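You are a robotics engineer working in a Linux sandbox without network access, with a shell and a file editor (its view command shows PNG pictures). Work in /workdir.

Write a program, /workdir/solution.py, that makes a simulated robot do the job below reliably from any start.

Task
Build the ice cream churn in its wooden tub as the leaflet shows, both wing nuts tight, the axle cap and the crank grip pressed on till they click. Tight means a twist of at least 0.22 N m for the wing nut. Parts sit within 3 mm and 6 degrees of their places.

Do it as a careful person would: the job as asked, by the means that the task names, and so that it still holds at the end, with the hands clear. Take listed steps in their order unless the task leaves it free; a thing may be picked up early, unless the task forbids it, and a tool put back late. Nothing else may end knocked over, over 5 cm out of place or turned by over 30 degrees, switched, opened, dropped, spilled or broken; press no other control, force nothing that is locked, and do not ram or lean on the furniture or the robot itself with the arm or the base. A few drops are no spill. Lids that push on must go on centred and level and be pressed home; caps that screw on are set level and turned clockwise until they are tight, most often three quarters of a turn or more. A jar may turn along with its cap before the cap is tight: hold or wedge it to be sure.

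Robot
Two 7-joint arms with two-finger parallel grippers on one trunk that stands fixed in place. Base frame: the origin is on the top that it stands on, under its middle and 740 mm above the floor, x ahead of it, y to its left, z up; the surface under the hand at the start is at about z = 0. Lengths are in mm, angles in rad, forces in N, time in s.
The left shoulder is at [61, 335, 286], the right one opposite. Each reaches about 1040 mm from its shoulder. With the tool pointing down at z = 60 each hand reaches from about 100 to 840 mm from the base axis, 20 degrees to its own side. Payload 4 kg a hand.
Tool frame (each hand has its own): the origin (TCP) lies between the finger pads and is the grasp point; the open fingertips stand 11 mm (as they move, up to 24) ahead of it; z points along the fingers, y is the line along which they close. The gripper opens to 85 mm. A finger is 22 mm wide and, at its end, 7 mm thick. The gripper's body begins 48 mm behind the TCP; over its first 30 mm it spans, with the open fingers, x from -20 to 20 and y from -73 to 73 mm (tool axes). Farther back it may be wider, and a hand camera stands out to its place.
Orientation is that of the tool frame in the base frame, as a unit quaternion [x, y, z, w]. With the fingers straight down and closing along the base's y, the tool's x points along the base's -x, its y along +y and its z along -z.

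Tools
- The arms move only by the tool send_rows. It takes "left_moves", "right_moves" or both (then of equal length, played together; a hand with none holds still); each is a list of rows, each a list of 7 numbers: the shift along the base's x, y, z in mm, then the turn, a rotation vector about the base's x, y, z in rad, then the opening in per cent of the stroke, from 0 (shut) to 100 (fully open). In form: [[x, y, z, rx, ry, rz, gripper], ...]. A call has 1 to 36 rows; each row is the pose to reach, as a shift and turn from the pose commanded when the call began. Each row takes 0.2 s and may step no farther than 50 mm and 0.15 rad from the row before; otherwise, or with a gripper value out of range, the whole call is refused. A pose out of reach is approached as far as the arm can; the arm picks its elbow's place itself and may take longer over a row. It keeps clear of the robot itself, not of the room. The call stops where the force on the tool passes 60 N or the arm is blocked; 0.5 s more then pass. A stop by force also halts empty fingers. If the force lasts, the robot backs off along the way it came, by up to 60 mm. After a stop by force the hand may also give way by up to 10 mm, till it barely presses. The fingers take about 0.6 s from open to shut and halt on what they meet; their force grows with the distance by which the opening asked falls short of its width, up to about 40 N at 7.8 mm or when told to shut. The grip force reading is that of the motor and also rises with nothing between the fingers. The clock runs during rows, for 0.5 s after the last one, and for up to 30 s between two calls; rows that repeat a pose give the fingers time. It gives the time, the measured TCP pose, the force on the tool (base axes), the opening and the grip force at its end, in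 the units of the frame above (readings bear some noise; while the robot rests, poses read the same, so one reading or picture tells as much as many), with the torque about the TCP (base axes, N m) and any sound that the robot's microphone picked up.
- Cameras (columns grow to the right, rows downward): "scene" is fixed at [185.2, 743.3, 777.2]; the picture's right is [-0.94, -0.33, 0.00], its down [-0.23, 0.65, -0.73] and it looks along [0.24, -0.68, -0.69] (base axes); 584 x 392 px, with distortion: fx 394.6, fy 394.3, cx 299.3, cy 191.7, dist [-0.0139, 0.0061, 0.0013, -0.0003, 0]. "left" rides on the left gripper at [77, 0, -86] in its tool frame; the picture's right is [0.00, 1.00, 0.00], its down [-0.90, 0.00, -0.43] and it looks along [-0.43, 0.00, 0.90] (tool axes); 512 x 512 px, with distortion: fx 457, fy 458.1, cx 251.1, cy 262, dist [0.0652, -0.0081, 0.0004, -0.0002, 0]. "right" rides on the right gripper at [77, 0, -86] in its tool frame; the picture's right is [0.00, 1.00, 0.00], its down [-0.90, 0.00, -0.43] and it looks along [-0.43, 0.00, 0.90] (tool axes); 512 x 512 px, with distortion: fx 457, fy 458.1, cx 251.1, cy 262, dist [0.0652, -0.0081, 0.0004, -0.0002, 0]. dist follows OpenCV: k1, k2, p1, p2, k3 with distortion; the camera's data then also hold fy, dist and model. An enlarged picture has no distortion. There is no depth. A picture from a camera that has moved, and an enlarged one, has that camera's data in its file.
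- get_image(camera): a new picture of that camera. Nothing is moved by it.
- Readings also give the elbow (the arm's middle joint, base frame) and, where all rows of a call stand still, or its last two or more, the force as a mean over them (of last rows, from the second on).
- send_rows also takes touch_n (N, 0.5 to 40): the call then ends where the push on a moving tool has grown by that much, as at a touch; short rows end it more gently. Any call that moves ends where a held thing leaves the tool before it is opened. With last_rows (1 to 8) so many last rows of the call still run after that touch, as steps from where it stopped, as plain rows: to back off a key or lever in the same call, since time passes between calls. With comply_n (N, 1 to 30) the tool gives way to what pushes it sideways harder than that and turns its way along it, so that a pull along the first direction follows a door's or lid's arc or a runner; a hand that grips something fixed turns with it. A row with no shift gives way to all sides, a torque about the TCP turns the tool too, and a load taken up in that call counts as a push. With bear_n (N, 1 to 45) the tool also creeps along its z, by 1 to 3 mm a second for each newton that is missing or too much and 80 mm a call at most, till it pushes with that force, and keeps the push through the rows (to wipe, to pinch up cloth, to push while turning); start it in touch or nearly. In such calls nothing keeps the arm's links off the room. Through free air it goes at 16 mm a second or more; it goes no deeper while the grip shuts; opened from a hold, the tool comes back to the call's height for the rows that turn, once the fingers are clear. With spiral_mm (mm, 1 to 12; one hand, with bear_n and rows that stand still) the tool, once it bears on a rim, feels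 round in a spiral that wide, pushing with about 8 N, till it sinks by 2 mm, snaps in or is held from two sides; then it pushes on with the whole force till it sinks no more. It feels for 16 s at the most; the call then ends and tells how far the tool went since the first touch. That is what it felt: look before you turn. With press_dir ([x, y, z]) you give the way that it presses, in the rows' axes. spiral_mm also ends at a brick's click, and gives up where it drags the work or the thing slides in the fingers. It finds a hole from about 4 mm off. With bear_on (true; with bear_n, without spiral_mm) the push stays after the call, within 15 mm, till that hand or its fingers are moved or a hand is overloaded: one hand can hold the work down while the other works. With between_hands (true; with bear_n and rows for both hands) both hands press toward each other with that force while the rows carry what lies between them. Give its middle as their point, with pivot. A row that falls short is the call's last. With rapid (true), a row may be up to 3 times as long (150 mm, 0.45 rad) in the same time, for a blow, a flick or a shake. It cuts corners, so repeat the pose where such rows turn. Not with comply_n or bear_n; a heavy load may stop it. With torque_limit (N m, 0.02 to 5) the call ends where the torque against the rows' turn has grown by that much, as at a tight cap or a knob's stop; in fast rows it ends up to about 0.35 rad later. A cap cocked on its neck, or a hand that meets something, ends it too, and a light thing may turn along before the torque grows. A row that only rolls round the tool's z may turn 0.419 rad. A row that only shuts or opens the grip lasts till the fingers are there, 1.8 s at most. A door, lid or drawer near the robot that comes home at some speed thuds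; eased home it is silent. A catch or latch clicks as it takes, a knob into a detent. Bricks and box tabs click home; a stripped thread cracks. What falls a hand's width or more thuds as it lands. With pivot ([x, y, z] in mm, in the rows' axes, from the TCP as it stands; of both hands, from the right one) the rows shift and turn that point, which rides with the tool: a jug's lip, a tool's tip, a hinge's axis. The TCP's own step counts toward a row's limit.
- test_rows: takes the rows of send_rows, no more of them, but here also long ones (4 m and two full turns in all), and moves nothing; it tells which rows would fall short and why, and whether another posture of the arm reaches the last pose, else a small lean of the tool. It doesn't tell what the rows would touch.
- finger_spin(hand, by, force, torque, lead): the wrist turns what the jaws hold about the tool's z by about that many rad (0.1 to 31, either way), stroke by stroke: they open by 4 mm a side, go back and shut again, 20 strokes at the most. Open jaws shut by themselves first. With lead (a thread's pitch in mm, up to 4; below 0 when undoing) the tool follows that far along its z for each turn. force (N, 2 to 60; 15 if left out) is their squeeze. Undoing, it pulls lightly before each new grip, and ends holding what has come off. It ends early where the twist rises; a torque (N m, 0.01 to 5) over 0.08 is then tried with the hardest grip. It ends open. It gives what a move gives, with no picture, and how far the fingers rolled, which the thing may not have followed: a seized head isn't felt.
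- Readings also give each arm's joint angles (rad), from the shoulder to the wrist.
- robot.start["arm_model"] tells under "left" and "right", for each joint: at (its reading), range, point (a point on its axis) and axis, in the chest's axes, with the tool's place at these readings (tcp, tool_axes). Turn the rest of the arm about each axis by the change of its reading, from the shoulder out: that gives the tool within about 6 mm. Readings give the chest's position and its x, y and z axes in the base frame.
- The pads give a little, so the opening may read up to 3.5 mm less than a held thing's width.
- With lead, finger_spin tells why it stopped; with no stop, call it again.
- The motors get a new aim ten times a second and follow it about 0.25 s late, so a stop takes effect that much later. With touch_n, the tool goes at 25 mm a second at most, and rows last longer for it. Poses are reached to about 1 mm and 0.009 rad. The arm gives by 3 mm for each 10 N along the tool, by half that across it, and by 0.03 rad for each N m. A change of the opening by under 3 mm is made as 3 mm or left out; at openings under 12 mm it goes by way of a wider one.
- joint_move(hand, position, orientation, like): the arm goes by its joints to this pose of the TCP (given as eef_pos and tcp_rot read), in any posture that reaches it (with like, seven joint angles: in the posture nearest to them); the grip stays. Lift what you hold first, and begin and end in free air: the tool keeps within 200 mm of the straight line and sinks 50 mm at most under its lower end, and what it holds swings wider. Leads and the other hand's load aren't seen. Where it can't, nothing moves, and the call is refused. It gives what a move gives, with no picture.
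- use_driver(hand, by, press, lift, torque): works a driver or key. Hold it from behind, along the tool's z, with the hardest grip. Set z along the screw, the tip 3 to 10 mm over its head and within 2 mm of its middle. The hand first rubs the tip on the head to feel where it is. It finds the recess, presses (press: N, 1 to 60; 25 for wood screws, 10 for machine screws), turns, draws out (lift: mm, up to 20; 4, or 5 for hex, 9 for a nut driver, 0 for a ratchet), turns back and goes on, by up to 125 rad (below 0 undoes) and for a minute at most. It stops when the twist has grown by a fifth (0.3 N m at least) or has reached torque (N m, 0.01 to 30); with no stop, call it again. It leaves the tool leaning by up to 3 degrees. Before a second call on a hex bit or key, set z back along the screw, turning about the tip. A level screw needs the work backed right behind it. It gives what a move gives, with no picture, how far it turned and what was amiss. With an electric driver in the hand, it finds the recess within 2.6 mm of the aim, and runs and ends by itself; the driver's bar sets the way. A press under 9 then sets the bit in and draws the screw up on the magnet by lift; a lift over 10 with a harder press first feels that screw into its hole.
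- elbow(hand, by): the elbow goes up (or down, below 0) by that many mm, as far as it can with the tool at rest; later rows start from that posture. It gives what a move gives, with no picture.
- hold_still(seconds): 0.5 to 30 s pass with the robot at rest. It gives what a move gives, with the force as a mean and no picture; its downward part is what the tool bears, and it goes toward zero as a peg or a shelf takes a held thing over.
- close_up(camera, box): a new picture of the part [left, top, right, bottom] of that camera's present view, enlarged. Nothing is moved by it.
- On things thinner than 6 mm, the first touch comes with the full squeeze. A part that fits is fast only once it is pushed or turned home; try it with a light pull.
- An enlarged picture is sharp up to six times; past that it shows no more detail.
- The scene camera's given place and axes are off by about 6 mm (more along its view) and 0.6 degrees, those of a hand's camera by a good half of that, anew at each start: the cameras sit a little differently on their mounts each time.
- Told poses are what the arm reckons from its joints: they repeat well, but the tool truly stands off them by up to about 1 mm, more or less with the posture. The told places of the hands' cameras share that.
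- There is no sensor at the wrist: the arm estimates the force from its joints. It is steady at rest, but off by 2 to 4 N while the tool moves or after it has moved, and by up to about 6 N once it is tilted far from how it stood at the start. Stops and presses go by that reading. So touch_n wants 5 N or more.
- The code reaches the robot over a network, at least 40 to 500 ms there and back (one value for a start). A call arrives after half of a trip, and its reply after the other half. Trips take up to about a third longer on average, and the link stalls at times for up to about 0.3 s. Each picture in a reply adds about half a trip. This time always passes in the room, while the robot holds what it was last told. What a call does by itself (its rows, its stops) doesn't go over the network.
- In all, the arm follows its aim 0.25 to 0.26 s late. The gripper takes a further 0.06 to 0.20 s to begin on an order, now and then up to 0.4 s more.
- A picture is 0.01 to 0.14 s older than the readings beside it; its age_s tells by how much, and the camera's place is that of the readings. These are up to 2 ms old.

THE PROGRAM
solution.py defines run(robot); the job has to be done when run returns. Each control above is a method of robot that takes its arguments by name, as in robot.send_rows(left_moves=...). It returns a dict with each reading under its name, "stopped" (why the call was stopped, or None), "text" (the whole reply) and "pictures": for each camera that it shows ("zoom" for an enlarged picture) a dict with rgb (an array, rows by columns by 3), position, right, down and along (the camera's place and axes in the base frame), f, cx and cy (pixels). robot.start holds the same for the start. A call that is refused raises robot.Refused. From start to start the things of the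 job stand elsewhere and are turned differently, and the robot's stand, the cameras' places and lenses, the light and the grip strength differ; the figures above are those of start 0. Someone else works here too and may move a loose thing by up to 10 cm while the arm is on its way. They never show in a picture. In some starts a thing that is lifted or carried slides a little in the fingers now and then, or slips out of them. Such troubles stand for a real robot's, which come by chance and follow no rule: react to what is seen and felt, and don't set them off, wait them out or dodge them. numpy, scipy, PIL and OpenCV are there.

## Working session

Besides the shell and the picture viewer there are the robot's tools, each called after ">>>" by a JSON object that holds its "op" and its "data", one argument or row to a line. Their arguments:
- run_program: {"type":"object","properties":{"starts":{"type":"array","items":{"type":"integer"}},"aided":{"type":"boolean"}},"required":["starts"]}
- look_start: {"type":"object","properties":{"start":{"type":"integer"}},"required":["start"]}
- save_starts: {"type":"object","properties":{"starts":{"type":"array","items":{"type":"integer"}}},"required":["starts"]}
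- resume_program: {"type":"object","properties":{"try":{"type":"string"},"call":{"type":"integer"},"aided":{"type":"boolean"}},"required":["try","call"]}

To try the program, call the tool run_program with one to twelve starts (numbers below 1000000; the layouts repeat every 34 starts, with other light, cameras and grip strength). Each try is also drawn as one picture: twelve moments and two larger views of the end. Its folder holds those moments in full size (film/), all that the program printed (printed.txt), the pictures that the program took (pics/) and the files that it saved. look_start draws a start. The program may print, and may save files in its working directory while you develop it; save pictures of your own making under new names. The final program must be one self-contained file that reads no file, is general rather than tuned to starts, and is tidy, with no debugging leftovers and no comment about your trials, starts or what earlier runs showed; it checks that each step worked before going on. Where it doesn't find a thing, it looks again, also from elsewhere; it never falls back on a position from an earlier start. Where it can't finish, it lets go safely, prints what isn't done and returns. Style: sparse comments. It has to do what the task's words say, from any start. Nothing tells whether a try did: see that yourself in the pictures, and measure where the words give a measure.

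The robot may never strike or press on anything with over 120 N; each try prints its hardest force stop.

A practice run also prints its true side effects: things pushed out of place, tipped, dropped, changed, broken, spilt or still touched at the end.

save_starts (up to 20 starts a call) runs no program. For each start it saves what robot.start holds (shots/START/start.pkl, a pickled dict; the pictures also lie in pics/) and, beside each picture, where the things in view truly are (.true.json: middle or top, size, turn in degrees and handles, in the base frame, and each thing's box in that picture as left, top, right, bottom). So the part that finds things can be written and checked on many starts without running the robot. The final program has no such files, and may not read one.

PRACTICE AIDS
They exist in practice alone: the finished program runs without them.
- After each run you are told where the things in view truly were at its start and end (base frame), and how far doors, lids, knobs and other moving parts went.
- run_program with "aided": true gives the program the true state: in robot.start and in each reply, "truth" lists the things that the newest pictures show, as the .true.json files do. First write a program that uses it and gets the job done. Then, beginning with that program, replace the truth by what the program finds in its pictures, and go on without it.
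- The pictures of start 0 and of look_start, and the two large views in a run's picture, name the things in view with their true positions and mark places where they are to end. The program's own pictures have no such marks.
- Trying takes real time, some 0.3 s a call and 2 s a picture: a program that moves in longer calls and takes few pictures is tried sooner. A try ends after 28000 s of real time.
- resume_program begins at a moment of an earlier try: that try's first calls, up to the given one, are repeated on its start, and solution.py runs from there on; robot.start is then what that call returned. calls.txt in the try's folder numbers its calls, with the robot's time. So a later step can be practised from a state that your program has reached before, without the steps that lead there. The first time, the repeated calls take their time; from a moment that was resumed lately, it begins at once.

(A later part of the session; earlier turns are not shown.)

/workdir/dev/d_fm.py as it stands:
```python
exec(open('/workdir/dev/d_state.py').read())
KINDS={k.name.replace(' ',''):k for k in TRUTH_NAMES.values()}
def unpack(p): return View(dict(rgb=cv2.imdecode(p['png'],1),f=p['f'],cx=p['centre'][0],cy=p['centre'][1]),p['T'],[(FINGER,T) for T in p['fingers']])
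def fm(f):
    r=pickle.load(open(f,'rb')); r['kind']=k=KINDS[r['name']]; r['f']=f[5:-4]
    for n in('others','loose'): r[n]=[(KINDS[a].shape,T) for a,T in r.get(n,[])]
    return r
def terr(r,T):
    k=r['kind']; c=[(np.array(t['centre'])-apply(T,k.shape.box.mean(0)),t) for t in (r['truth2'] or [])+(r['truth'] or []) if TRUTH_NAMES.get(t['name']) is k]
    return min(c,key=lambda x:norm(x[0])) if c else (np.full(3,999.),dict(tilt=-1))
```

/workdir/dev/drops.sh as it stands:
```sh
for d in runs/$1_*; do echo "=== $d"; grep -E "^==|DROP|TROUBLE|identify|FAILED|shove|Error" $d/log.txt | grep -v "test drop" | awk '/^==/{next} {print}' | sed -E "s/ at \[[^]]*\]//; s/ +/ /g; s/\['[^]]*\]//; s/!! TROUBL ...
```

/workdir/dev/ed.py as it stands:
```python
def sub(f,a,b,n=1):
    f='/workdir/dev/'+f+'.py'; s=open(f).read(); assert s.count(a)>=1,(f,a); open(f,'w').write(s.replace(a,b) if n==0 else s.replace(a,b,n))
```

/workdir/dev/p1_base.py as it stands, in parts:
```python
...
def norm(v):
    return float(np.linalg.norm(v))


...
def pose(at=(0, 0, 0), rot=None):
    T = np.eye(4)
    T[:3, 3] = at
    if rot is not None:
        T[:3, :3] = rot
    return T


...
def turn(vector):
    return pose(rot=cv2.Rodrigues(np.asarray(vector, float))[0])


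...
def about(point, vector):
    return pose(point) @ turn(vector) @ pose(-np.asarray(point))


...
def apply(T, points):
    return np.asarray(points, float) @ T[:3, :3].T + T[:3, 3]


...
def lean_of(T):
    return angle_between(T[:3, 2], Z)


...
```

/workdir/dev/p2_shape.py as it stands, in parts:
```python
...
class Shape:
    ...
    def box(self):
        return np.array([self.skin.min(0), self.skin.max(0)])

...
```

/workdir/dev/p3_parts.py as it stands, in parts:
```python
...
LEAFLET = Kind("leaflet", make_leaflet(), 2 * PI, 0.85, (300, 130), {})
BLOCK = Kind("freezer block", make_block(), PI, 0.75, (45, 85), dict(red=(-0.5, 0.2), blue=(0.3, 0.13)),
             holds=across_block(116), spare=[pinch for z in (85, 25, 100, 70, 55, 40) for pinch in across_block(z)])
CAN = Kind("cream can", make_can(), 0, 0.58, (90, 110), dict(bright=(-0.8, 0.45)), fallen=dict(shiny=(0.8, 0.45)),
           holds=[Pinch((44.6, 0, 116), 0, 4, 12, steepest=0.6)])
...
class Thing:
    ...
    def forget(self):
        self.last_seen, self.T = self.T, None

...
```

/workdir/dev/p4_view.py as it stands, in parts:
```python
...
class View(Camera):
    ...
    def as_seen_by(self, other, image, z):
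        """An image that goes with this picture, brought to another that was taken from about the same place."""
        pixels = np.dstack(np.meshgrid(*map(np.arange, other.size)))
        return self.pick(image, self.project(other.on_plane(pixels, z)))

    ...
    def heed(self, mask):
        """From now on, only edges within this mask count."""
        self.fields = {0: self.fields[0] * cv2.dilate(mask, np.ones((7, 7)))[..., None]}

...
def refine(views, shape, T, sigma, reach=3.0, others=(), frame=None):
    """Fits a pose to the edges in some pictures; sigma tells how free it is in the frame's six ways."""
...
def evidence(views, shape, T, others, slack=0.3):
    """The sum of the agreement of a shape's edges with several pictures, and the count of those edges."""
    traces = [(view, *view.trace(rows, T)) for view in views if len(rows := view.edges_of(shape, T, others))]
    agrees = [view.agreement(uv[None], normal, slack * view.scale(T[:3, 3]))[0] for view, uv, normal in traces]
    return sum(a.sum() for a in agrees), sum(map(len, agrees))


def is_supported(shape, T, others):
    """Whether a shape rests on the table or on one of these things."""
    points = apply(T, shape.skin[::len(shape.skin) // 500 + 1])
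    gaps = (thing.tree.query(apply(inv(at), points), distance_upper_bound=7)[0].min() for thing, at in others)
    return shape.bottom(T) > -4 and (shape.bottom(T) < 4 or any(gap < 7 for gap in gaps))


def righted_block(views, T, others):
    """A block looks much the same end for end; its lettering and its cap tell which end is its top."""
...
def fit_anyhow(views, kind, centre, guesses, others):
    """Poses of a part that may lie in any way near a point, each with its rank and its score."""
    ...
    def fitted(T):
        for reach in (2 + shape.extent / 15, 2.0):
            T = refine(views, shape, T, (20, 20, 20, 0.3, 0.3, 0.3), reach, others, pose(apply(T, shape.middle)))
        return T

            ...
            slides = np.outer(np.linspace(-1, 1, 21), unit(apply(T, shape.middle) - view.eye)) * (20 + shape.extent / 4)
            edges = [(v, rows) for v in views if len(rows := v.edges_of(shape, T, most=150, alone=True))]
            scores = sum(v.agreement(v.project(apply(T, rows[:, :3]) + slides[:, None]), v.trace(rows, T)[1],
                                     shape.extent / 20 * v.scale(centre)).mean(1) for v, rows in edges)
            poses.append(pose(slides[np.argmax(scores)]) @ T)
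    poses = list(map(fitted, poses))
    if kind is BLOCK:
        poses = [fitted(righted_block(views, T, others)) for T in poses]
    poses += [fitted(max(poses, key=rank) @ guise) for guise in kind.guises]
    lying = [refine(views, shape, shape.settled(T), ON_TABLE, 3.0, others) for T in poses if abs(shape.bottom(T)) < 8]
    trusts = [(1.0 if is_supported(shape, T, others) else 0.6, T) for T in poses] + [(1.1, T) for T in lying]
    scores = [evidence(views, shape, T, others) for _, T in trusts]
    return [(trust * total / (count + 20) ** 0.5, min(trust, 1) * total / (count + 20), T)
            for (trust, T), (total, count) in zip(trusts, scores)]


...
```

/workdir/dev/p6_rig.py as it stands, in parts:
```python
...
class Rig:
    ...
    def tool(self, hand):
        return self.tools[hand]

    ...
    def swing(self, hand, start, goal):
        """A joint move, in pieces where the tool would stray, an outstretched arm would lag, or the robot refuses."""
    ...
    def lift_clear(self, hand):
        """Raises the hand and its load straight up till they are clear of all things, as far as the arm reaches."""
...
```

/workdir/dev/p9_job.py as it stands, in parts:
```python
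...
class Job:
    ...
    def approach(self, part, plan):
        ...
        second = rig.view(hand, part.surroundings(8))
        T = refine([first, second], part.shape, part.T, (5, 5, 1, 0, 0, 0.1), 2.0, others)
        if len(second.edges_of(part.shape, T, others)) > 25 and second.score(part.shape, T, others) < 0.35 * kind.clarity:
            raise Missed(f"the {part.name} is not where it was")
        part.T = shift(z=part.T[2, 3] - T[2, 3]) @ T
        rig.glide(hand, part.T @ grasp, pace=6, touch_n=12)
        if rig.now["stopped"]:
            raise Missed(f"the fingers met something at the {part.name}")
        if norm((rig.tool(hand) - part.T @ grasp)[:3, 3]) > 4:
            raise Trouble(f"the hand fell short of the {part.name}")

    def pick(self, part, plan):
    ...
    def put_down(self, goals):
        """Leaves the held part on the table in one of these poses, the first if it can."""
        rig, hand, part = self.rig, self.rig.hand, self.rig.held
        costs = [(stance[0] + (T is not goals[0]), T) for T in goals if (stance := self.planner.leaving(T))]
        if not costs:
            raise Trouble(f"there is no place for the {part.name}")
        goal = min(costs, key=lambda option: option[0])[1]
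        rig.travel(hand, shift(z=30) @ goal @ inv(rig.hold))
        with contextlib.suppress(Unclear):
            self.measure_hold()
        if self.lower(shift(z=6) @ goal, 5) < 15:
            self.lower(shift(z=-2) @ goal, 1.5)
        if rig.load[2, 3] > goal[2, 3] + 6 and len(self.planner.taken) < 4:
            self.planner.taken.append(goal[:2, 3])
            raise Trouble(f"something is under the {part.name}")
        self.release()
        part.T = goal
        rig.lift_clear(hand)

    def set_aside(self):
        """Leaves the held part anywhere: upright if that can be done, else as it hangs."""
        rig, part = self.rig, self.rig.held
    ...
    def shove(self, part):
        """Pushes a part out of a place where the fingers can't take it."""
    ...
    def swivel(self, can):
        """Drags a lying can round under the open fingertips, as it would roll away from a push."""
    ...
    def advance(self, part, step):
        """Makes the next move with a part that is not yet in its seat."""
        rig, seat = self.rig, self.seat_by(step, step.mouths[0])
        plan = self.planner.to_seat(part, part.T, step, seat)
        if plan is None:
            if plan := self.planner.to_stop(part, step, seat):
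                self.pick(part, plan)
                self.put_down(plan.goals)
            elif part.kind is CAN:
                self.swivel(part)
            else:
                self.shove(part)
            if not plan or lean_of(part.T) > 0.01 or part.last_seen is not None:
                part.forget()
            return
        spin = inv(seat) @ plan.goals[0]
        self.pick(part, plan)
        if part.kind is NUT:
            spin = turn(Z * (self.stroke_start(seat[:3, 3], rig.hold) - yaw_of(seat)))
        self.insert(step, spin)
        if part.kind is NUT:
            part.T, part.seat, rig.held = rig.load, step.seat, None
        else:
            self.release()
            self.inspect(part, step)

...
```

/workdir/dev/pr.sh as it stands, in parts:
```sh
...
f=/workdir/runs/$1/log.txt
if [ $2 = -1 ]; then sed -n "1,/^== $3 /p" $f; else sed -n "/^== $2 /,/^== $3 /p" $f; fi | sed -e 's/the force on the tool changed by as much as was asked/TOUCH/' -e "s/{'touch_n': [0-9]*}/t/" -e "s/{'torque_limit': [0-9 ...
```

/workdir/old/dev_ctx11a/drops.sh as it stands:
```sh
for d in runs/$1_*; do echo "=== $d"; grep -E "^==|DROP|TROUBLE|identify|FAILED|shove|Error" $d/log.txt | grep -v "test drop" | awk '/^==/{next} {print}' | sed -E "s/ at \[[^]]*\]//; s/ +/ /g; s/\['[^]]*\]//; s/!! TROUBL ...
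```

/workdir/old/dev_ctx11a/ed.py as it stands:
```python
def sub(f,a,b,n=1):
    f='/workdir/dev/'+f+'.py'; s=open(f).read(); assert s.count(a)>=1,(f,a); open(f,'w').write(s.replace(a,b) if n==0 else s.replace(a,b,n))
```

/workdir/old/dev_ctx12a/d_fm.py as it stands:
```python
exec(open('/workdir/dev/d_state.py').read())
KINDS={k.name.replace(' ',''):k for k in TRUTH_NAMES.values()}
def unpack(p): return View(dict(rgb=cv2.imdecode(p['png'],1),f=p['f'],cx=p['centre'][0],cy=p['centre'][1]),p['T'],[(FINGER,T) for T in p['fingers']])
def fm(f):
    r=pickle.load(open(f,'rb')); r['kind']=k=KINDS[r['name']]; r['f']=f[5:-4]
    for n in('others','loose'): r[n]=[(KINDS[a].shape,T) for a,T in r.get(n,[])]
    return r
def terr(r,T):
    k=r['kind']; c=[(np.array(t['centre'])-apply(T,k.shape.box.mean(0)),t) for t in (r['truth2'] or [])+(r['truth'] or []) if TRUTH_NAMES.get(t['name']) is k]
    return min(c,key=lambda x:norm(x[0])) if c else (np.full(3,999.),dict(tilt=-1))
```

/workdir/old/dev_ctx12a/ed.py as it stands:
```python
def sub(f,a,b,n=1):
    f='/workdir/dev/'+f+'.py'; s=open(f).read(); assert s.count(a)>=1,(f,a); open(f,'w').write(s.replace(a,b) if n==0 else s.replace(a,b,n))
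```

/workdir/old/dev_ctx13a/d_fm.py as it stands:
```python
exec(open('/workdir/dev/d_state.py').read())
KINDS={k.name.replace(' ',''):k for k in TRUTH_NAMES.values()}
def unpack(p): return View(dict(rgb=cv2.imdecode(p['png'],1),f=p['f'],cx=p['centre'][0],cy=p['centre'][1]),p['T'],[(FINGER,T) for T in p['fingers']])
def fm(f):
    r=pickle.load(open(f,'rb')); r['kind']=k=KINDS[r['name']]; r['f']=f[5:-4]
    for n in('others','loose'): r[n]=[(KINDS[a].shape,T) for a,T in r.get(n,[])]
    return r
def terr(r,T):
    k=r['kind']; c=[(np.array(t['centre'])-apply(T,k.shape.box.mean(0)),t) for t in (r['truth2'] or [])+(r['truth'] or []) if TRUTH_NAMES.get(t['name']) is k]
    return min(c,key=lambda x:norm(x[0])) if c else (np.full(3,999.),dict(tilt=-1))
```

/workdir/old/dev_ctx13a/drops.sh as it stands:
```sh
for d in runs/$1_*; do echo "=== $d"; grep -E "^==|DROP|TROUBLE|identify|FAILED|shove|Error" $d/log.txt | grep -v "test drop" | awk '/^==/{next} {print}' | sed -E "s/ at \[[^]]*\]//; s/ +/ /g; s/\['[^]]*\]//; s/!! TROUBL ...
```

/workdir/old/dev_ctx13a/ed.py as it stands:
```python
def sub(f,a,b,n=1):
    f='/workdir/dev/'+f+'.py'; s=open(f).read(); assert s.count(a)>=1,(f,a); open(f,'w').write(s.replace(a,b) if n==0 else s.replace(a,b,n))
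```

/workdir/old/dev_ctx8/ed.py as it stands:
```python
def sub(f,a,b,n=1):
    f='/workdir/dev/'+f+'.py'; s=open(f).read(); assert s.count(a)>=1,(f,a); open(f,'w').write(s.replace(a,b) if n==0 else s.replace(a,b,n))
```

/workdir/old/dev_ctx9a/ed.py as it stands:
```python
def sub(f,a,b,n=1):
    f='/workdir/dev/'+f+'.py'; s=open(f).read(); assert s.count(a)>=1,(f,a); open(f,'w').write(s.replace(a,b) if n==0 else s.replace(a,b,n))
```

```bash
cd /workdir; bash dev/drops.sh 045 170 | sed -E 's/ seed=\[[^]]*\]//; s/freezer block/blk/g'
```

```text
=== runs/045_start11
 DROP blk tub [-42. 35. 152. 5. 6. -15.]
 [46] identify/search_churn blk ok=True rank=17.3 rel=1.06 lean=86 true-est=[-1.7 1.6 2.4] yaw=157.0 tilt=84 25s
 identify: SNUG skew [-0. -0.23 0.13] clear -0.6
 Missed the fingers met something at the blk 
 [50] identify/search_churn blk ok=True rank=17.5 rel=1.05 lean=87 true-est=[-1.6 1.7 2.8] yaw=157.0 tilt=84 25s
 identify: SNUG skew [ 0. -0.25 0.15] clear 0.5
 [57] identify/examine blk ok=True rank=19.4 rel=1.12 lean=90 true-est=[ 0.5 -0.5 0. ] yaw=90.0 tilt=90 20s
 [63] identify/examine blk ok=True rank=17.5 rel=1.10 lean=0 true-est=[ 0.7 -0.3 0.5] yaw=-90.0 tilt=0 20s
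 Lost the blk left the fingers 
 [69] identify/examine blk ok=True rank=20.1 rel=1.15 lean=90 true-est=[ 0.3 -0.2 -0. ] yaw=140.0 tilt=90 19s
 [75] identify/examine blk ok=True rank=14.6 rel=1.07 lean=0 true-est=[ 0. -0.3 0.5] yaw=0.0 tilt=0 19s
 DROP blk tub [-14. -27. 153. 2. 4. 6.]
 [87] identify/search_churn blk ok=True rank=18.4 rel=1.07 lean=23 true-est=[-1. 0.5 1.3] yaw=-127.0 tilt=24 23s
 identify: SNUG skew [0. 0.17 0.11] clear 6.1
 [93] identify/examine blk ok=True rank=19.4 rel=1.12 lean=90 true-est=[-0.2 -0.4 0. ] yaw=36.0 tilt=90 18s
 [99] identify/examine blk ok=True rank=15.0 rel=1.09 lean=0 true-est=[0.4 0.1 0.5] yaw=0.0 tilt=0 19s
=== runs/045_start17
 DROP blk tub [-10. 32. 149. -6. 0. 162.]
 [46] identify/search_churn blk ok=True rank=16.0 rel=0.92 lean=57 true-est=[-0.9 1.4 0.3] yaw=-157.0 tilt=58 27s
 identify: SNUG skew [0. 0.07 0.09] clear 6.0
 [52] identify/examine blk ok=True rank=18.1 rel=1.06 lean=0 true-est=[-0.2 1.2 0.5] yaw=111.0 tilt=0 19s
 DROP blk tub [ 19. -47. 135. -7. -8. 172.]
 [64] identify/search_churn blk ok=True rank=18.3 rel=1.08 lean=24 true-est=[-0.4 0.9 -0.3] yaw=-99.0 tilt=25 23s
 [70] identify/examine blk ok=True rank=17.2 rel=1.13 lean=0 true-est=[-1.2 0.6 0.5] yaw=-120.0 tilt=0 20s
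=== runs/045_start19
 DROP blk tub [-31. 55. 153. -0. 3. 22.]
 [40] identify/search_churn blk ok=True rank=16.0 rel=1.07 lean=72 true-est=[ 1.8 -0.2 -1.1] yaw=57.0 tilt=72 23s
 identify: SNUG skew [-0. -0.2 -0.19] clear 4.0
 [46] identify/examine blk ok=True rank=18.7 rel=1.14 lean=0 true-est=[ 0.4 -1. 0.5] yaw=3.0 tilt=0 21s
 DROP blk tub [ 42. -57. 142. 1. 7. -166.]
 [58] identify/search_churn blk ok=True rank=19.3 rel=1.09 lean=36 true-est=[ 0.9 -0.8 0.7] yaw=72.0 tilt=36 26s
 [64] identify/examine blk ok=True rank=17.2 rel=1.10 lean=0 true-est=[0.4 0.3 0.5] yaw=60.0 tilt=0 21s
=== runs/045_start2
 DROP blk tub [ 30. 41. 135. -6. 1. -11.]
 [41] identify/search_churn blk ok=True rank=16.6 rel=1.02 lean=80 true-est=[-0.6 0.1 0.1] yaw=-18.0 tilt=82 27s
 identify: SNUG skew [ 0. -0.11 -0.33] clear -1.1
 [48] identify/examine blk ok=True rank=16.7 rel=0.92 lean=90 true-est=[-1.4 0.4 0. ] yaw=-153.0 tilt=90 19s
 [55] identify/examine blk ok=True rank=13.3 rel=0.96 lean=0 true-est=[ 0.3 -0.8 0.5] yaw=-150.0 tilt=0 21s
 Lost the blk left the fingers 
 [59] identify/examine blk ok=True rank=13.3 rel=0.96 lean=0 true-est=[ 0.4 -0.6 0.5] yaw=-150.0 tilt=0 20s
 DROP blk tub [ 34. -50. 145. 9. -10. 167.]
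 [71] identify/search_churn blk ok=True rank=16.7 rel=0.97 lean=41 true-est=[ 0.1 -0.2 0.8] yaw=-87.0 tilt=42 24s
 [77] identify/examine blk ok=True rank=13.4 rel=0.97 lean=0 true-est=[-0.6 -0.8 0.5] yaw=-150.0 tilt=0 19s
=== runs/045_start25
 DROP blk tub [ 22. 57. 150. -1. -3. 169.]
 [46] identify/search_churn blk ok=True rank=11.3 rel=0.65 lean=29 true-est=[-0.1 -0.4 0.7] yaw=-55.0 tilt=30 26s
 [53] identify/examine blk ok=True rank=14.7 rel=1.07 lean=0 true-est=[ 0.4 -0.2 0.5] yaw=-1.0 tilt=0 20s
 DROP blk tub [ 38. -30. 130. 6. -2. 18.]
 [65] identify/search_churn blk ok=True rank=11.3 rel=0.76 lean=78 true-est=[2.8 3.9 0.1] yaw=84.0 tilt=84 26s
 Trouble the hand fell short of the blk 
 [74] identify/examine blk ok=True rank=16.4 rel=0.98 lean=90 true-est=[0.3 0.1 0. ] yaw=120.0 tilt=90 19s
 [81] identify/examine blk ok=True rank=15.0 rel=1.04 lean=0 true-est=[1.2 0.1 0.5] yaw=150.0 tilt=0 20s
=== runs/045_start5
 DROP blk tub [ 15. 20. 162. 2. 2. -180.]
 [41] identify/search_churn blk ok=True rank=19.0 rel=1.08 lean=29 true-est=[-0.3 -0.1 0.3] yaw=153.0 tilt=30 26s
 [47] identify/examine blk ok=True rank=16.1 rel=1.12 lean=0 true-est=[-0.6 -0. 0.5] yaw=-60.0 tilt=0 21s
 DROP blk tub [ 45. -20. 141. 1. 1. -22.]
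 [59] identify/search_churn blk ok=False rank=6.1 rel=0.46 lean=165 true-est=[ 7.6 11.4 8.9] yaw=-23.0 tilt=4 25s
 NotFound not found: blk 
 [61] identify/search_churn blk ok=False rank=6.0 rel=0.45 lean=15 true-est=[ 8.9 11. -1.9] yaw=-23.0 tilt=4 26s
 NotFound not found: blk 
 [63] identify/search_churn blk ok=False rank=6.8 rel=0.48 lean=14 true-est=[ 5.8 10.8 -2.1] yaw=-23.0 tilt=4 25s
 NotFound not found: blk 
FAILED blk
=== runs/045_start6
 DROP blk tub [ 18. 17. 167. -5. -8. -178.]
 [53] identify/search_churn blk ok=True rank=14.6 rel=0.88 lean=58 true-est=[ 1.4 -0.6 -3.7] yaw=113.0 tilt=59 26s
 identify: SNUG skew [-0. 0.1 -0.1] clear 6.1
 Trouble there is no place for the blk 
 Missed the fingers missed the blk 
 [62] identify/examine blk ok=True rank=20.1 rel=1.11 lean=90 true-est=[0.1 0.3 0. ] yaw=-112.0 tilt=90 20s
 [69] identify/examine blk ok=True rank=20.5 rel=1.15 lean=90 true-est=[1.5 0.2 0. ] yaw=30.0 tilt=90 20s
 [75] identify/examine blk ok=True rank=15.0 rel=1.10 lean=0 true-est=[0.6 0.5 0.5] yaw=31.0 tilt=0 19s
 DROP blk tub [-22. -27. 132. 2. 0. -27.]
 [87] identify/search_churn blk ok=True rank=18.8 rel=1.06 lean=26 true-est=[-0.4 -0.7 0.6] yaw=76.0 tilt=27 22s
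 identify: SNUG skew [-0. 0.03 -0.05] clear 0.7
 Lost the blk left the fingers 
 [92] identify/examine blk ok=True rank=19.2 rel=1.10 lean=90 true-est=[-1.2 -0.8 0. ] yaw=136.0 tilt=90 20s
 [98] identify/examine blk ok=True rank=15.2 rel=1.12 lean=0 true-est=[ 0.8 -0.2 0.5] yaw=35.0 tilt=0 18s
=== runs/045_start8
 DROP blk tub [-41. 20. 138. -1. -9. 174.]
 [45] identify/search_churn blk ok=True rank=18.0 rel=1.09 lean=81 true-est=[ 1. -0.6 3.5] yaw=-103.0 tilt=81 27s
 identify: SNUG skew [-0. 0.21 -0.02] clear 0.0
 Missed the fingers met something at the blk 
 [49] identify/search_churn blk ok=True rank=19.0 rel=1.10 lean=81 true-est=[ 0.9 -0.2 3. ] yaw=-103.0 tilt=81 24s
 identify: SNUG skew [-0. 0.21 0.11] clear 0.1
 Trouble the hand fell short of the blk 
 identify: SNUG skew [-0. 0.12 0.1 ] clear 0.2
 Trouble the blk needs another grasp 
 identify: SNUG skew [0. 0.03 0.19] clear -2.2
 Trouble the hand fell short of the blk 
 identify: SNUG skew [ 0. -0.16 0.05] clear -2.0
 Missed the fingers met something at the blk 
 [58] identify/search_churn blk ok=True rank=18.5 rel=1.11 lean=79 true-est=[ 0.9 -0.6 0.6] yaw=-103.0 tilt=81 25s
 identify: SNUG skew [ 0. 0.24 -0.03] clear -1.8
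 Missed the fingers met something at the blk 
 [62] identify/search_churn blk ok=True rank=18.0 rel=1.13 lean=81 true-est=[ 0.7 -0.2 3.1] yaw=-103.0 tilt=81 24s
FAILED blk
614 #218 shove r [0.0, 0.0, 0.0, 0.0] tcp=[ 302.9 -328.7 1048.4] F=[1.6, -0.4, -1.3] w=0.0 
636 #223 shove r [29.2, -0.0, -34.2, -0.0] {'touch_n': 12} tcp=[ 930.9 -306.2 23.5] F=[0.1, -0.2, 0.8] w=0.0 
640 #224 shove r [-0.2, 84.0, -0.1, -0.0] {'touch_n': 9} tcp=[ 930.9 -221.9 23.1] F=[0.1, -1.1, -0.6] w=0.0 
 [64] identify/examine blk ok=True rank=18.0 rel=1.00 lean=0 true-est=[ 0.6 -0.9 0.5] yaw=-10.0 tilt=0 19s
 [70] identify/examine blk ok=True rank=14.7 rel=1.02 lean=0 true-est=[ 0.5 -1. 0.5] yaw=-30.0 tilt=0 19s
 DROP blk tub [ 32. -38. 166. -1. -2. -158.]
 [75] identify/search_churn blk ok=True rank=17.3 rel=1.03 lean=78 true-est=[ 0.8 -0.6 -0.3] yaw=-103.0 tilt=81 23s
 identify: SNUG skew [-0. 0.21 0.01] clear -2.3
 Missed the blk is not where it was 
 [79] identify/search_churn blk ok=True rank=15.6 rel=0.92 lean=87 true-est=[0.5 0.5 2. ] yaw=-91.0 tilt=88 23s
 Stuck the blk can't be taken from where it is 
 [81] identify/search_churn blk ok=True rank=17.6 rel=1.00 lean=88 true-est=[-0. -1.1 1.5] yaw=-91.0 tilt=88 23s
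 Stuck the blk can't be taken from where it is 
 [83] identify/search_churn blk ok=True rank=15.8 rel=0.91 lean=89 true-est=[ 0.7 0. -1.8] yaw=-91.0 tilt=88 23s
 Stuck the blk can't be taken from where it is 
FAILED blk
```

```bash
cd /workdir; grep -A9 "SNUG" runs/045_start8/log.txt | head -64 | sed -e 's/the force on the tool changed by as much as was asked/TOUCH/' | grep -vE "rel=|locate_app" | cut -c1-200; echo; grep -A26 "SNUG" runs/045_start6/log.txt | head -42 | sed -e 's/the force on the tool changed by as much as was asked/TOUCH/' | cut -c1-200; python3 - <<'E'
import cv2,numpy as np
ims=[cv2.imread('runs/045_start8/fm045.jpg')[:512],cv2.imread('runs/045_start5/fm059.jpg')]
cv2.imwrite('/tmp/m.png',cv2.resize(np.vstack(ims),None,fx=.7,fy=.7,interpolation=cv2.INTER_AREA))
E
```

```text
   identify: SNUG skew [-0.    0.21 -0.02] clear 0.0
  plan freezer block right cost=18.5 w=48 tilt=23/7 from [596.   4.  25.  67. -64. -91.] to [280.  91.  16.  90. -24. -23.] cpu=82
223 #108 approach r [0.0, 0.0, 0.0, 0.0]  tcp=[ 302.9 -329.2 1048.5] F=[1.2, 0.1, -1.9] w=58.4  
235 #114 approach r [22.7, 20.4, -74.9, -0.0]  tcp=[511.2   8.4  91.9] F=[-2.4, -0.8, 1.5] w=58.4  
   [47] approach freezerblock d=[ 0.1 -0.2  0.3 -0.   0.  -0.1] sc=0.81>0.83/104 at [593.7   3.8  25.1  67.  -64.5 -91.4] true-est=[ 2.8 -0.6  3.3] yaw=-103.0 tilt=81
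238 #116 approach r [-11.3, 10.4, -39.3, -0.0] {'touch_n': 12} tcp=[504.9  15.4  67.7] F=[-2.5, -0.7, 0.4] w=58.4 TOUCH 
!! TROUBLE Missed the fingers met something at the freezer block ['pick', 'pick', 'pick', 'approach']
240 #117 back_off r [0.0, 0.0, 0.0, 0.0]  tcp=[504.6  13.9  67.7] F=[-1.2, -1.4, -0.5] w=65.9  
--
   identify: SNUG skew [-0.    0.21  0.11] clear 0.1
  plan freezer block left cost=22.2 w=48 tilt=21/7 from [596.   3.  26.  68. -64. -92.] to [304.   3.  11.  52. -90. -91.] cpu=132
305 #135 approach l [0.0, 0.0, 0.0, 0.0]  tcp=[583.7  60.1 390.7] F=[-0.2, -1.0, 0.0] w=58.4  
310 #138 approach l [26.4, 11.7, -75.7, 0.0]  tcp=[509.8  13.1  93.4] F=[-0.2, 0.8, 0.3] w=58.4  
   [51] approach freezerblock d=[-0.3  0.3 -0.5  0.  -0.   0.1] sc=0.83>0.87/107 at [593.9   3.3  25.3  68.  -64.3 -91.8] true-est=[2.8 0.1 3.5] yaw=-103.0 tilt=81
313 #140 approach l [-10.2, 6.3, -40.2, 0.0] {'touch_n': 12} tcp=[502.9  16.7  59.3] F=[6.1, -6.2, 6.4] w=58.0  
!! TROUBLE Trouble the hand fell short of the freezer block ['pick', 'pick', 'pick', 'approach']
319 #141 back_off l [0.0, 0.0, 0.0, 0.0]  tcp=[503.2  17.1  59.5] F=[0.3, 0.0, 0.8] w=58.4  
--
   identify: SNUG skew [-0.    0.12  0.1 ] clear 0.2
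  plan freezer block right cost=21.1 w=48 tilt=20/7 from [594.   3.  26.  68. -64. -92.] to [280.  91.  11.  86. -23. -24.] cpu=160
354 #144 approach r [0.0, 0.0, 0.0, 0.0]  tcp=[ 304.  -328.1 1048. ] F=[1.4, 0.9, -1.2] w=58.0  
!! TROUBLE Trouble the freezer block needs another grasp ['pick', 'pick', 'pick', 'approach']
367 #150 back_off r [0.0, 0.0, 0.0, 0.0]  tcp=[478.    2.4 169.5] F=[-0.8, -2.0, 0.6] w=66.4  
369 #151 back_off r [4.8, -4.1, 23.3, 0.0]  tcp=[483.3  -1.7 192.9] F=[-2.0, -1.1, 0.2] w=66.4  
371 #152 lift_clear r [0.1, -0.1, 30.2, 0.0] {'touch_n': 20} tcp=[482.6  -1.6 223. ] F=[-1.8, -0.9, 0.5] w=66.4  
   identify: SNUG skew [0.   0.03 0.19] clear -2.2
  plan freezer block left cost=36.6 w=48 tilt=16/0 from [592.   6.  26. -58. -62.  55.] to [ 281.   91.   11.  -29. -110.  111.] cpu=188
399 #153 approach l [0.0, 0.0, 0.0, 0.0]  tcp=[ 303.2  328.8 1048.8] F=[3.3, -0.8, -3.5] w=58.0  
412 #159 approach l [9.9, 1.8, -70.2, -0.0]  tcp=[503.3  20.1  95. ] F=[-0.3, -0.1, 1.4] w=58.0  
   [54] approach freezerblock d=[ 0.   1.4 -0.1  0.   0.   1.5] sc=0.79>0.86/107 at [591.9   5.6  25.7 -58.2 -62.   54.5] true-est=[ 2.8 -0.8  3.1] yaw=-102.0 tilt=81
415 #161 approach l [-6.7, 2.1, -41.4, 0.0] {'touch_n': 12} tcp=[498.8  20.7  56.8] F=[5.3, -3.1, 4.4] w=58.0  
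!! TROUBLE Trouble the hand fell short of the freezer block ['pick', 'pick', 'pick', 'approach']
416 #162 back_off l [0.0, 0.0, 0.0, 0.0]  tcp=[498.9  19.7  55.9] F=[3.2, -2.8, 0.0] w=63.2  
--
   identify: SNUG skew [ 0.   -0.16  0.05] clear -2.0
  plan freezer block right cost=31.1 w=48 tilt=30/21 from [592.   6.  26. -58. -62.  55.] to [304.   2.  11. -78. -45.  48.] cpu=213
447 #165 approach r [0.0, 0.0, 0.0, 0.0]  tcp=[ 304.  -328.  1047.9] F=[0.9, -0.4, -2.6] w=58.0  
466 #171 approach r [-47.3, 15.2, -52.1, -0.0]  tcp=[516.3  13.8  89.9] F=[-1.2, -2.2, 1.0] w=58.4  
   [56] approach freezerblock d=[-0.   0.1 -0.2  0.   0.  -0. ] sc=0.91>0.91/78 at [590.7   6.4  25.6 -58.8 -61.2  53.5] true-est=[0.7 0.  3.2] yaw=-103.0 tilt=81
469 #173 approach r [-17.4, 9.1, -37.3, -0.0] {'touch_n': 12} tcp=[505.5  20.3  67.6] F=[-2.9, -1.2, 1.7] w=58.0 TOUCH 
!! TROUBLE Missed the fingers met something at the freezer block ['pick', 'pick', 'pick', 'approach']
470 #174 back_off r [0.0, 0.0, 0.0, 0.0]  tcp=[506.   19.8  67.3] F=[-1.0, -1.5, 2.4] w=65.9  
--
   identify: SNUG skew [ 0.    0.24 -0.03] clear -1.8
  plan freezer block left cost=32.5 w=48 tilt=14/14 from [590.   7.  26. -57. -60.  54.] to [ 281.   91.   11.  -29. -110.  111.] cpu=265
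537 #193 approach l [0.0, 0.0, 0.0, 0.0]  tcp=[583.9  59.5 390.4] F=[-0.4, -1.7, 0.4] w=58.0  
541 #196 approach l [46.8, -9.7, -66.0, 0.0]  tcp=[547.    4.4  87.4] F=[1.0, -1.4, -0.3] w=58.0  
   [60] approach freezerblock d=[ 0.1 -0.  -0.1  0.   0.   0. ] sc=0.80>0.81/123 at [590.6   6.6  25.5 -56.7 -59.9  54.2] true-est=[0.4 0.4 0.6] yaw=-103.0 tilt=81
544 #198 approach l [4.0, 7.5, -41.7, 0.0] {'touch_n': 12} tcp=[549.7   9.4  62.6] F=[-0.7, -0.9, 1.5] w=58.0 TOUCH 
!! TROUBLE Missed the fingers met something at the freezer block ['pick', 'pick', 'pick', 'approach']
545 #199 back_off l [0.0, 0.0, 0.0, 0.0]  tcp=[549.5   8.4  63.3] F=[0.0, -2.1, 1.4] w=65.9  
--

   identify: SNUG skew [-0.   0.1 -0.1] clear 6.1
  plan freezer block left cost=-23.7 w=48 tilt=10/57 from [ 382. -197.   28.   44.  -42.  -58.] to [ 232.  106.    0.    1.   -1. -120.] cpu=93
259 #119 approach l [0.0, 0.0, 0.0, 0.0]  tcp=[ 303.2  328.4 1048.9] F=[0.2, -0.5, -0.7] w=58.3  
   [54] locate_approach freezerblock d=[ 2.7 -2.5  0.   0.   0.  -1.2] sc=0.28>0.89/98 at [ 385.  -199.2   27.7   43.4  -42.5  -59.3] true-est=[-1.   0.7 -3.7] yaw=113.0 tilt=59
       rel=1.19
273 #124 approach l [43.5, 13.1, -68.7, -0.0]  tcp=[ 340.2 -208.3  111.7] F=[-0.1, -0.6, 1.6] w=58.3  
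   [55] approach freezerblock d=[-0.2  1.   0.8  0.   0.   0.7] sc=0.76>0.82/109 at [ 384.8 -198.2   28.5   43.6  -42.2  -58.7] true-est=[-1.   0.3 -4.5] yaw=113.0 tilt=59
277 #126 approach l [-0.4, -0.8, -42.2, 0.0] {'touch_n': 12} tcp=[ 339.6 -208.8   69.3] F=[1.1, -0.2, 2.0] w=58.3  
279 #127 pick l [0.0, 0.0, 0.0, 0.0]  tcp=[ 339.7 -208.8   69.8] F=[1.3, -0.6, 1.9] w=52.3  
283 #128 lift_clear l [-0.1, -0.0, 80.2, -0.0] {'touch_n': 20} part=[ 383.5 -193.   108.1] F=[0.9, -0.1, -1.5] w=52.3  
   [56] measure_hold freezerblock d=[-1.9  0.4 12.2 -0.5 14.4  1.7] sc=0.48>0.69/94 at [ 386.7 -193.7  108.4   60.9  -44.7  -58.9] true-est=[3.9 2.5 9.9] yaw=114.0 tilt=58
!! TROUBLE Trouble there is no place for the freezer block ['build', 'advance', 'put_down']
286 #130 lift_clear l [0.2, -0.1, 30.3, -0.0] {'touch_n': 20} part=[ 386.2 -193.1  138.2] F=[1.8, 1.1, -1.4] w=52.3  
288 #131 swing l  J part=[ 386.7 -192.5  201.4] F=[0.7, -0.7, -2.2] w=52.3  
300 #132 swing l  J part=[380.7 -13.8 201.3] F=[-0.5, -0.8, -2.2] w=52.3  
302 #133 swing l  J part=[381.  -12.9  40.6] F=[-0.8, -1.1, 0.8] w=52.3  
   [57] measure_hold freezerblock d=[  4.5  -0.6  -2.7   0.4 -23.3   2. ] sc=0.60>0.86/91 at [390.7 -13.1  25.9  42.3  30.7  74.1] true-est=[-0.1  1.3  2.7] yaw=-96.0 tilt=58
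306 #135 put_down l [9.9, -0.8, -29.1, 0.1] {'touch_n': 7} part=[380.8 -13.7  17.9] F=[0.8, -0.8, 0.4] w=52.3  
308 #136 put_down l [0.1, 0.0, -8.4, -0.0] {'touch_n': 7} part=[380.9 -14.    9.6] F=[1.3, -1.6, 1.0] w=52.3  
309 #137 back_off l [0.0, 0.0, 0.0, 0.0]  tcp=[438.7 -24.   45.8] F=[1.2, -1.2, 2.1] w=60.5  
311 #138 back_off l [8.7, -1.9, 22.5, -0.0]  tcp=[447.6 -26.1  68.7] F=[0.2, -0.9, -0.2] w=60.5  
313 #139 lift_clear l [0.0, -0.0, 30.4, -0.0] {'touch_n': 20} tcp=[447.5 -26.4  98.2] F=[0.6, 1.2, 0.7] w=60.5  
  plan freezer block right cost=8.3 w=48 tilt=4/74 from [381. -14.  11. -50.  62. -84.] to [ 381.  -14.    0.   -0.   -0. -150.] cpu=96
316 #140 approach r [0.0, 0.0, 0.0, 0.0]  tcp=[ 303.1 -328.5 1048.4] F=[-1.5, 0.6, -1.8] w=64.3  
   [58] locate_approach freezerblock d=[ 6.3 13.2 -0.  -0.  -0.  -9.6] sc=0.35>0.80/115 at [387.4  -0.4  11.2 -45.7  68.  -91.8] true-est=[ -0.7  -1.2 -20.8] yaw=-112.0 tilt=90
       rel=1.07
331 #147 approach r [50.8, -5.5, -65.5, -0.2]  tcp=[459.9 -29.8  91.9] F=[-2.2, -0.3, 2.5] w=64.3  
--
   identify: SNUG skew [-0.    0.03 -0.05] clear 0.7
  plan freezer block left cost=5.4 w=48 tilt=18/43 from [ 368. -220.   16.  -18.   24. -101.] to [380. -14.   0.  -1.   1. -60.] cpu=238
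711 #282 approach l [0.0, 0.0, 0.0, 0.0]  tcp=[ 303.4  328.9 1048.4] F=[0.0, -2.1, -0.7] w=57.6  
   [88] locate_approach freezerblock d=[ 0.8 -0.3  0.  -0.  -0.  -1.1] sc=0.60>0.92/164 at [ 369.1 -220.7   15.6  -18.2   23.9 -101.9] true-est=[-1.   0.1  0.6] yaw=76.0 tilt=27
       rel=1.22
731 #287 approach l [62.2, -18.8, -50.3, -0.0]  tcp=[ 402.1 -229.   171.5] F=[1.0, 0.1, 0.0] w=57.6  
   [89] approach freezerblock d=[-0.2 -0.   1.2 -0.   0.   0.2] sc=0.75>0.84/69 at [ 368.9 -220.8   16.8  -18.2   23.9 -101.7] true-est=[-0.8  0.  -0.6] yaw=76.0 tilt=27
734 #289 approach l [12.4, -3.5, -40.0, 0.0] {'touch_n': 12} tcp=[ 414.7 -233.   133.2] F=[0.7, 0.4, 3.0] w=57.6  
736 #290 pick l [0.0, 0.0, 0.0, 0.0]  tcp=[ 415.2 -232.3  134.4] F=[-0.4, 2.9, 5.1] w=49.7  
741 #291 lift_clear l [0.2, 0.1, 111.2, -0.0] {'touch_n': 20} part=[ 369.  -217.7  125.4] F=[0.0, 1.0, -1.1] w=49.7  
   [90] measure_hold freezerblock d=[-0.  -0.1  0.   0.2 -0.3 -3.6] sc=0.53>0.81/68 at [ 367.4 -222.2  125.6  -19.5   23.8 -101.7] true-est=[-0.3  0.6 -1. ] yaw=77.0 tilt=27
744 #293 swing l  J part=[ 366.3 -223.2  200.1] F=[-0.8, 1.1, -0.3] w=49.7  
748 #294 swing l  J part=[379.  -22.8 188.5] F=[0.0, -1.6, 2.6] w=0.0 the held thing left the tool thud
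!! TROUBLE Lost the freezer block left the fingers ['swing_', 'swing', 'call', 'call']
```

View /tmp/m.png

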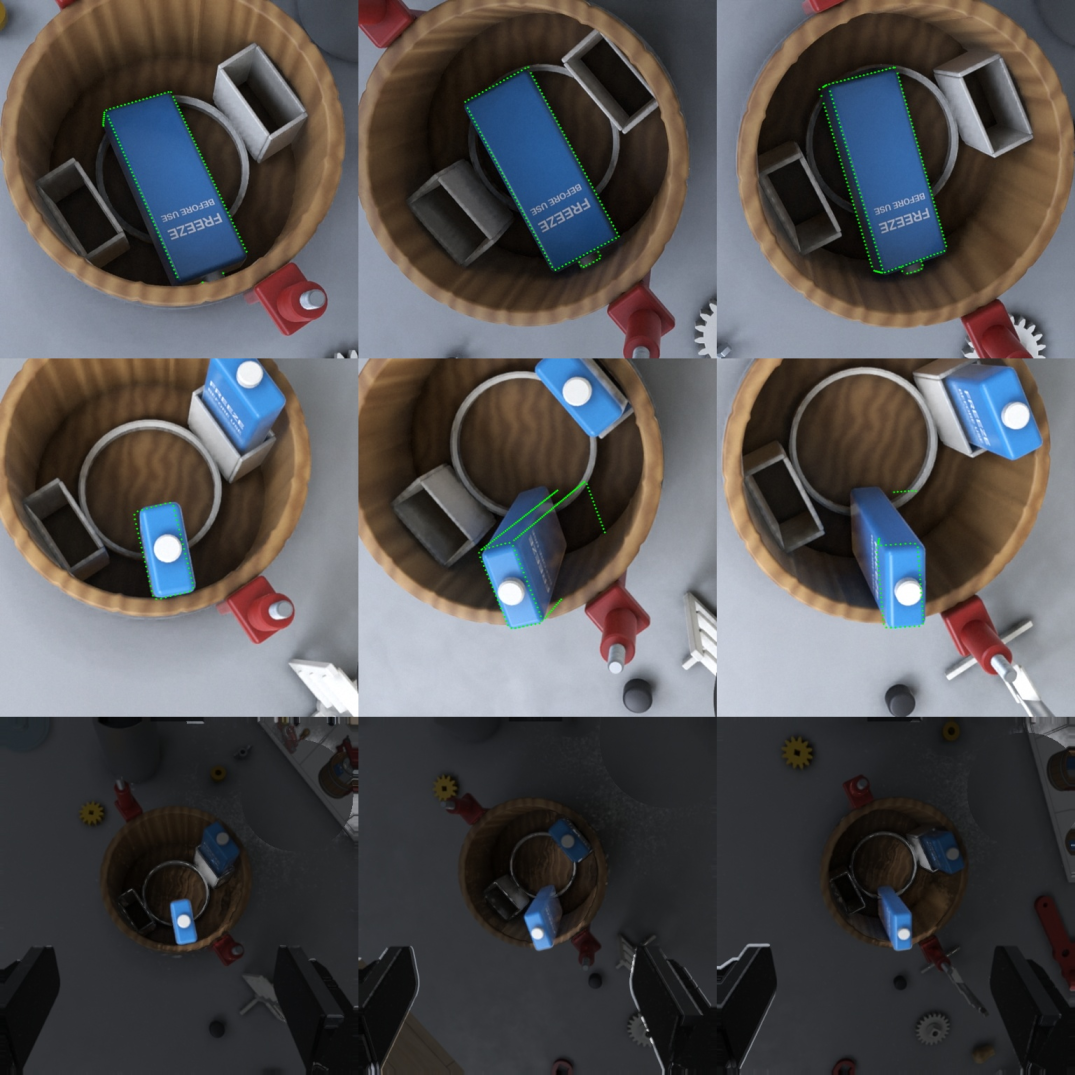

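```bash
cd /workdir/dev; cat > /tmp/e.py <<'E'
from ed import sub
sub('p4_view','''    poses += [fitted(max(poses, key=rank) @ guise) for guise in kind.guises]
''','''    poses += [fitted(about(apply(T, shape.box[1] * Z), swing(T[:3, 2], Z)) @ T) for T in poses if 0.1 < lean_of(T) < 0.6]
    poses += [fitted(max(poses, key=rank) @ guise) for guise in kind.guises]
''')
sub('p9_job','''(rig.tool(hand) - part.T @ grasp)[:3, 3]) > 4''','''(rig.tool(hand) - part.T @ grasp)[:3, 3]) > 2 + plan.slack''')
sub('p9_job','''        part.T = goal
        rig.lift_clear(hand)
''','''        part.T = goal
        rig.lift_clear(hand)
        if lean_of(goal) > 0.01 or part.last_seen is not None:
            part.forget()
''')
sub('p9_job','''                self.pick(part, plan)
                self.put_down(plan.goals)
            elif part.kind is CAN:
                self.swivel(part)
            else:
                self.shove(part)
            if not plan or lean_of(part.T) > 0.01 or part.last_seen is not None:
                part.forget()
            return
''','''                self.pick(part, plan)
                return self.put_down(plan.goals)
            (self.swivel if part.kind is CAN else self.shove)(part)
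            return part.forget()
''')
E
PYTHONPATH=. python3 /tmp/e.py; cd ..; cat > /tmp/b.py <<'E'
exec(open('/workdir/dev/d_fm.py').read())
for f in '045_start5/fm059 045_start5/fm061 045_start25/fm046 045_start25/fm065'.split():
    r=fm(f'runs/{f}.pkl'); views=[unpack(p) for p in r['close']]; t0=time.time()
    fits=sorted(fit_anyhow(views,BLOCK,r['seed'],r['guesses'],r['others']),key=lambda f:-f[0]); T=fits[0][2]
    d,t=terr(r,T); opp=[round(float(x[0]),1) for x in fits if x[2][:3,2]@T[:3,2]<0][:1]
    print(f,d.round(1),t['tilt'],round(np.degrees(lean_of(T))),round(fits[0][0],1),round(fits[0][1]/.75,2),opp,round(time.time()-t0),flush=True)
E
python3 /tmp/b.py; grep -n "forget" dev/p*.py; grep -n "part.T = goal" -B3 -A3 dev/p9_job.py | head -20
```

```text
045_start5/fm059 [  8.2  54.6 -10.6] 4 141 5.4 0.3 [4.5] 18
045_start5/fm061 [-12.7   6.3 -41. ] 4 163 5.4 0.38 [4.7] 18
045_start25/fm046 [-0.1 -0.4  0.7] 30 29 17.3 1.0 [10.3] 17
045_start25/fm065 [-0.9  9.2 19. ] 84 90 11.2 0.7 [10.9] 18
dev/p3_parts.py:211:    def forget(self):
dev/p9_job.py:116:            part.forget()
dev/p9_job.py:476:            return part.forget()
dev/p9_job.py:552:                    part.forget()
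110-            self.planner.taken.append(goal[:2, 3])
111-            raise Trouble(f"something is under the {part.name}")
112-        self.release()
113:        part.T = goal
114-        rig.lift_clear(hand)
115-        if lean_of(goal) > 0.01 or part.last_seen is not None:
116-            part.forget()
```

```bash
cd /workdir; cat > /tmp/b.py <<'E'
exec(open('/workdir/dev/d_fm.py').read())
def load(f):
    r=fm(f'runs/{f}.pkl'); close=[unpack(p) for p in r['close']]
    if r['views']:
        for near,v,m in zip(close,map(unpack,r['views']),r['masks']): near.heed(v.as_seen_by(near,np.float32(m/255),r['seed'][2]))
    return r,close
for f in sys.argv[1:]:
    r,views=load(f); t0=time.time(); kind=r['kind']
    fits=sorted(fit_anyhow(views,kind,r['seed'],r['guesses'],r['others']),key=lambda f:-f[0]); T=fits[0][2]
    d,t=terr(r,T)
    print(f,'seed',r['seed'].round(),t['centre'],d.round(1),t['tilt'],round(np.degrees(lean_of(T))),round(fits[0][0],1),round(fits[0][1]/kind.clarity,2),round(time.time()-t0),flush=True)
    if t['tilt']<6:
        P=pose(t['centre'])@turn(Z*np.radians(t['yaw']))@pose(-kind.shape.box.mean(0))
        for reach in (6,2): P=refine(views,kind.shape,P,(20,20,20,.3,.3,.3),reach,r['others'],pose(t['centre']))
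        tot,c=evidence(views,kind.shape,P,r['others']); print('   true',tot/(c+20)**.5,tot/(c+20)/kind.clarity,is_supported(kind.shape,P,r['others']))
        print([(round(x[0],1),round(np.degrees(lean_of(x[2]))),round(norm(terr(r,x[2])[0]))) for x in fits[:12]])
E
sed -i '1s/^/import sys; /' /tmp/b.py; python3 /tmp/b.py 045_start5/fm059 045_start5/fm061 045_start25/fm046; sed -n 312,337p dev/p4_view.py
```

```text
045_start5/fm059 seed [500.  19.  84.] [498.0, 29.0, 87.0] [ 7.6 11.4  8.9] 4 165 6.1 0.46 17
   true 15.669645036873925 0.9315665860487666 True
[(np.float64(6.1), 165, 16), (np.float64(4.4), 163, 40), (np.float64(4.4), 162, 34), (np.float64(4.1), 160, 20), (np.float64(4.1), 160, 30), (np.float64(3.5), 126, 13), (np.float64(3.4), 164, 20), (np.float64(3.3), 144, 49), (np.float64(3.3), 141, 36), (np.float64(3.1), 46, 36), (np.float64(3.0), 148, 34), (np.float64(2.7), 142, 42)]
045_start5/fm061 seed [500.  19.  84.] [498.0, 29.0, 87.0] [ 0.3 -0.5 -0.1] 4 4 16.1 0.96 18
   true 16.1039544527949 0.9592955000156139 True
[(np.float64(16.1), 4, 1), (np.float64(6.0), 15, 14), (np.float64(4.8), 161, 32), (np.float64(4.4), 161, 44), (np.float64(4.3), 162, 34), (np.float64(4.2), 165, 19), (np.float64(4.0), 160, 21), (np.float64(3.9), 160, 30), (np.float64(3.5), 137, 22), (np.float64(3.2), 147, 28), (np.float64(2.9), 142, 42), (np.float64(2.9), 145, 51)]
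045_start25/fm046 seed [ 404. -107.  108.] [417.0, -101.0, 136.0] [-0.1 -0.4  0.7] 30 29 11.2 0.65 18

def locate(view, kind, rest, centre, radius, others=(), strict=False, sweep=2 * PI):
    """The score and pose of a part that rests near a point; one with no symmetry as it lies is turned within the sweep."""
    upright = abs(rest[2, 2]) > 0.99
    span = kind.period if upright and kind.period < 2 * PI else sweep
    T = search(view, kind.shape, turn(-Z * span / 2) @ rest, span, centre, radius, others)[1]
    guises = kind.guises if upright and span == kind.period else []
    guises = [refine([view], kind.shape, T @ guise, ON_TABLE, 2.0, others) for guise in guises]
    score, T = max(((view.score(kind.shape, T, others, strict=strict), T) for T in [T, *guises]), key=lambda f: f[0])
    return score * min(1.0, 1.25 * view.sees(apply(T, kind.shape.sparse), others).mean()), T


def marked_places(views, masks, centre, reach, size, others):
    """The points near a centre that the masks of several pictures mark most as holding a thing of this size."""
    grid = np.mgrid[-reach:reach + 1:8, -reach:reach + 1:8, 4:230:8].transpose(1, 2, 3, 0) + centre * (1, 1, 0)
    marks = np.array([view.pick(mask, view.project(grid.reshape(len(grid), -1, 3))) for view, mask in zip(views, masks)])
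    marks = marks.reshape(-1, *grid.shape[:3])
    marked, votes = marks.max(0) > 0.5, np.zeros(grid.shape[:3])
    for view, mark in zip(views, marks):
        votes[marked] += (2 * mark[marked] - 1) * view.sees(grid[marked], others)
    votes = gaussian_filter(np.maximum(votes, 0) ** 2, size / 20, mode="constant")
    least = 0.25 * votes.max()
    for _ in range(3):
        if votes.max() > least:
            yield (best := grid.reshape(-1, 3)[votes.argmax()])
            votes[np.linalg.norm((grid - best)[..., :2], axis=3) < size + 20] = 0
```

```bash
cd /workdir/dev; cat > /tmp/e.py <<'E'
from ed import sub
sub('p4_view','''    if kind is BLOCK:
        poses = [fitted(righted_block(views, T, others)) for T in poses]
    poses += [fitted(about(apply(T, shape.box[1] * Z), swing(T[:3, 2], Z)) @ T) for T in poses if 0.1 < lean_of(T) < 0.6]
''','''    poses += [fitted(about(apply(T, shape.box[1] * Z), swing(T[:3, 2], Z)) @ T) for T in poses if 0.1 < lean_of(T) < 0.6]
    if kind is BLOCK:
        poses = [fitted(righted_block(views, T, others)) for T in poses]
''')
E
PYTHONPATH=. python3 /tmp/e.py; cd ..; python3 /tmp/b.py 045_start5/fm059 045_start5/fm063 | grep seed; python3 - <<'E'
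import cv2,numpy as np
ims=[cv2.imread('runs/045_start25/fm046.jpg'),cv2.imread('runs/045_start25/fm065.jpg')]
cv2.imwrite('/tmp/m.png',cv2.resize(np.vstack(ims),None,fx=.6,fy=.6,interpolation=cv2.INTER_AREA))
E
```

```text
045_start5/fm059 seed [500.  19.  84.] [498.0, 29.0, 87.0] [ 7.6 11.4  8.9] 4 165 6.1 0.46 19
045_start5/fm063 seed [500.  19.  84.] [498.0, 29.0, 87.0] [ 5.8 10.8 -2.1] 4 14 6.8 0.48 19
```

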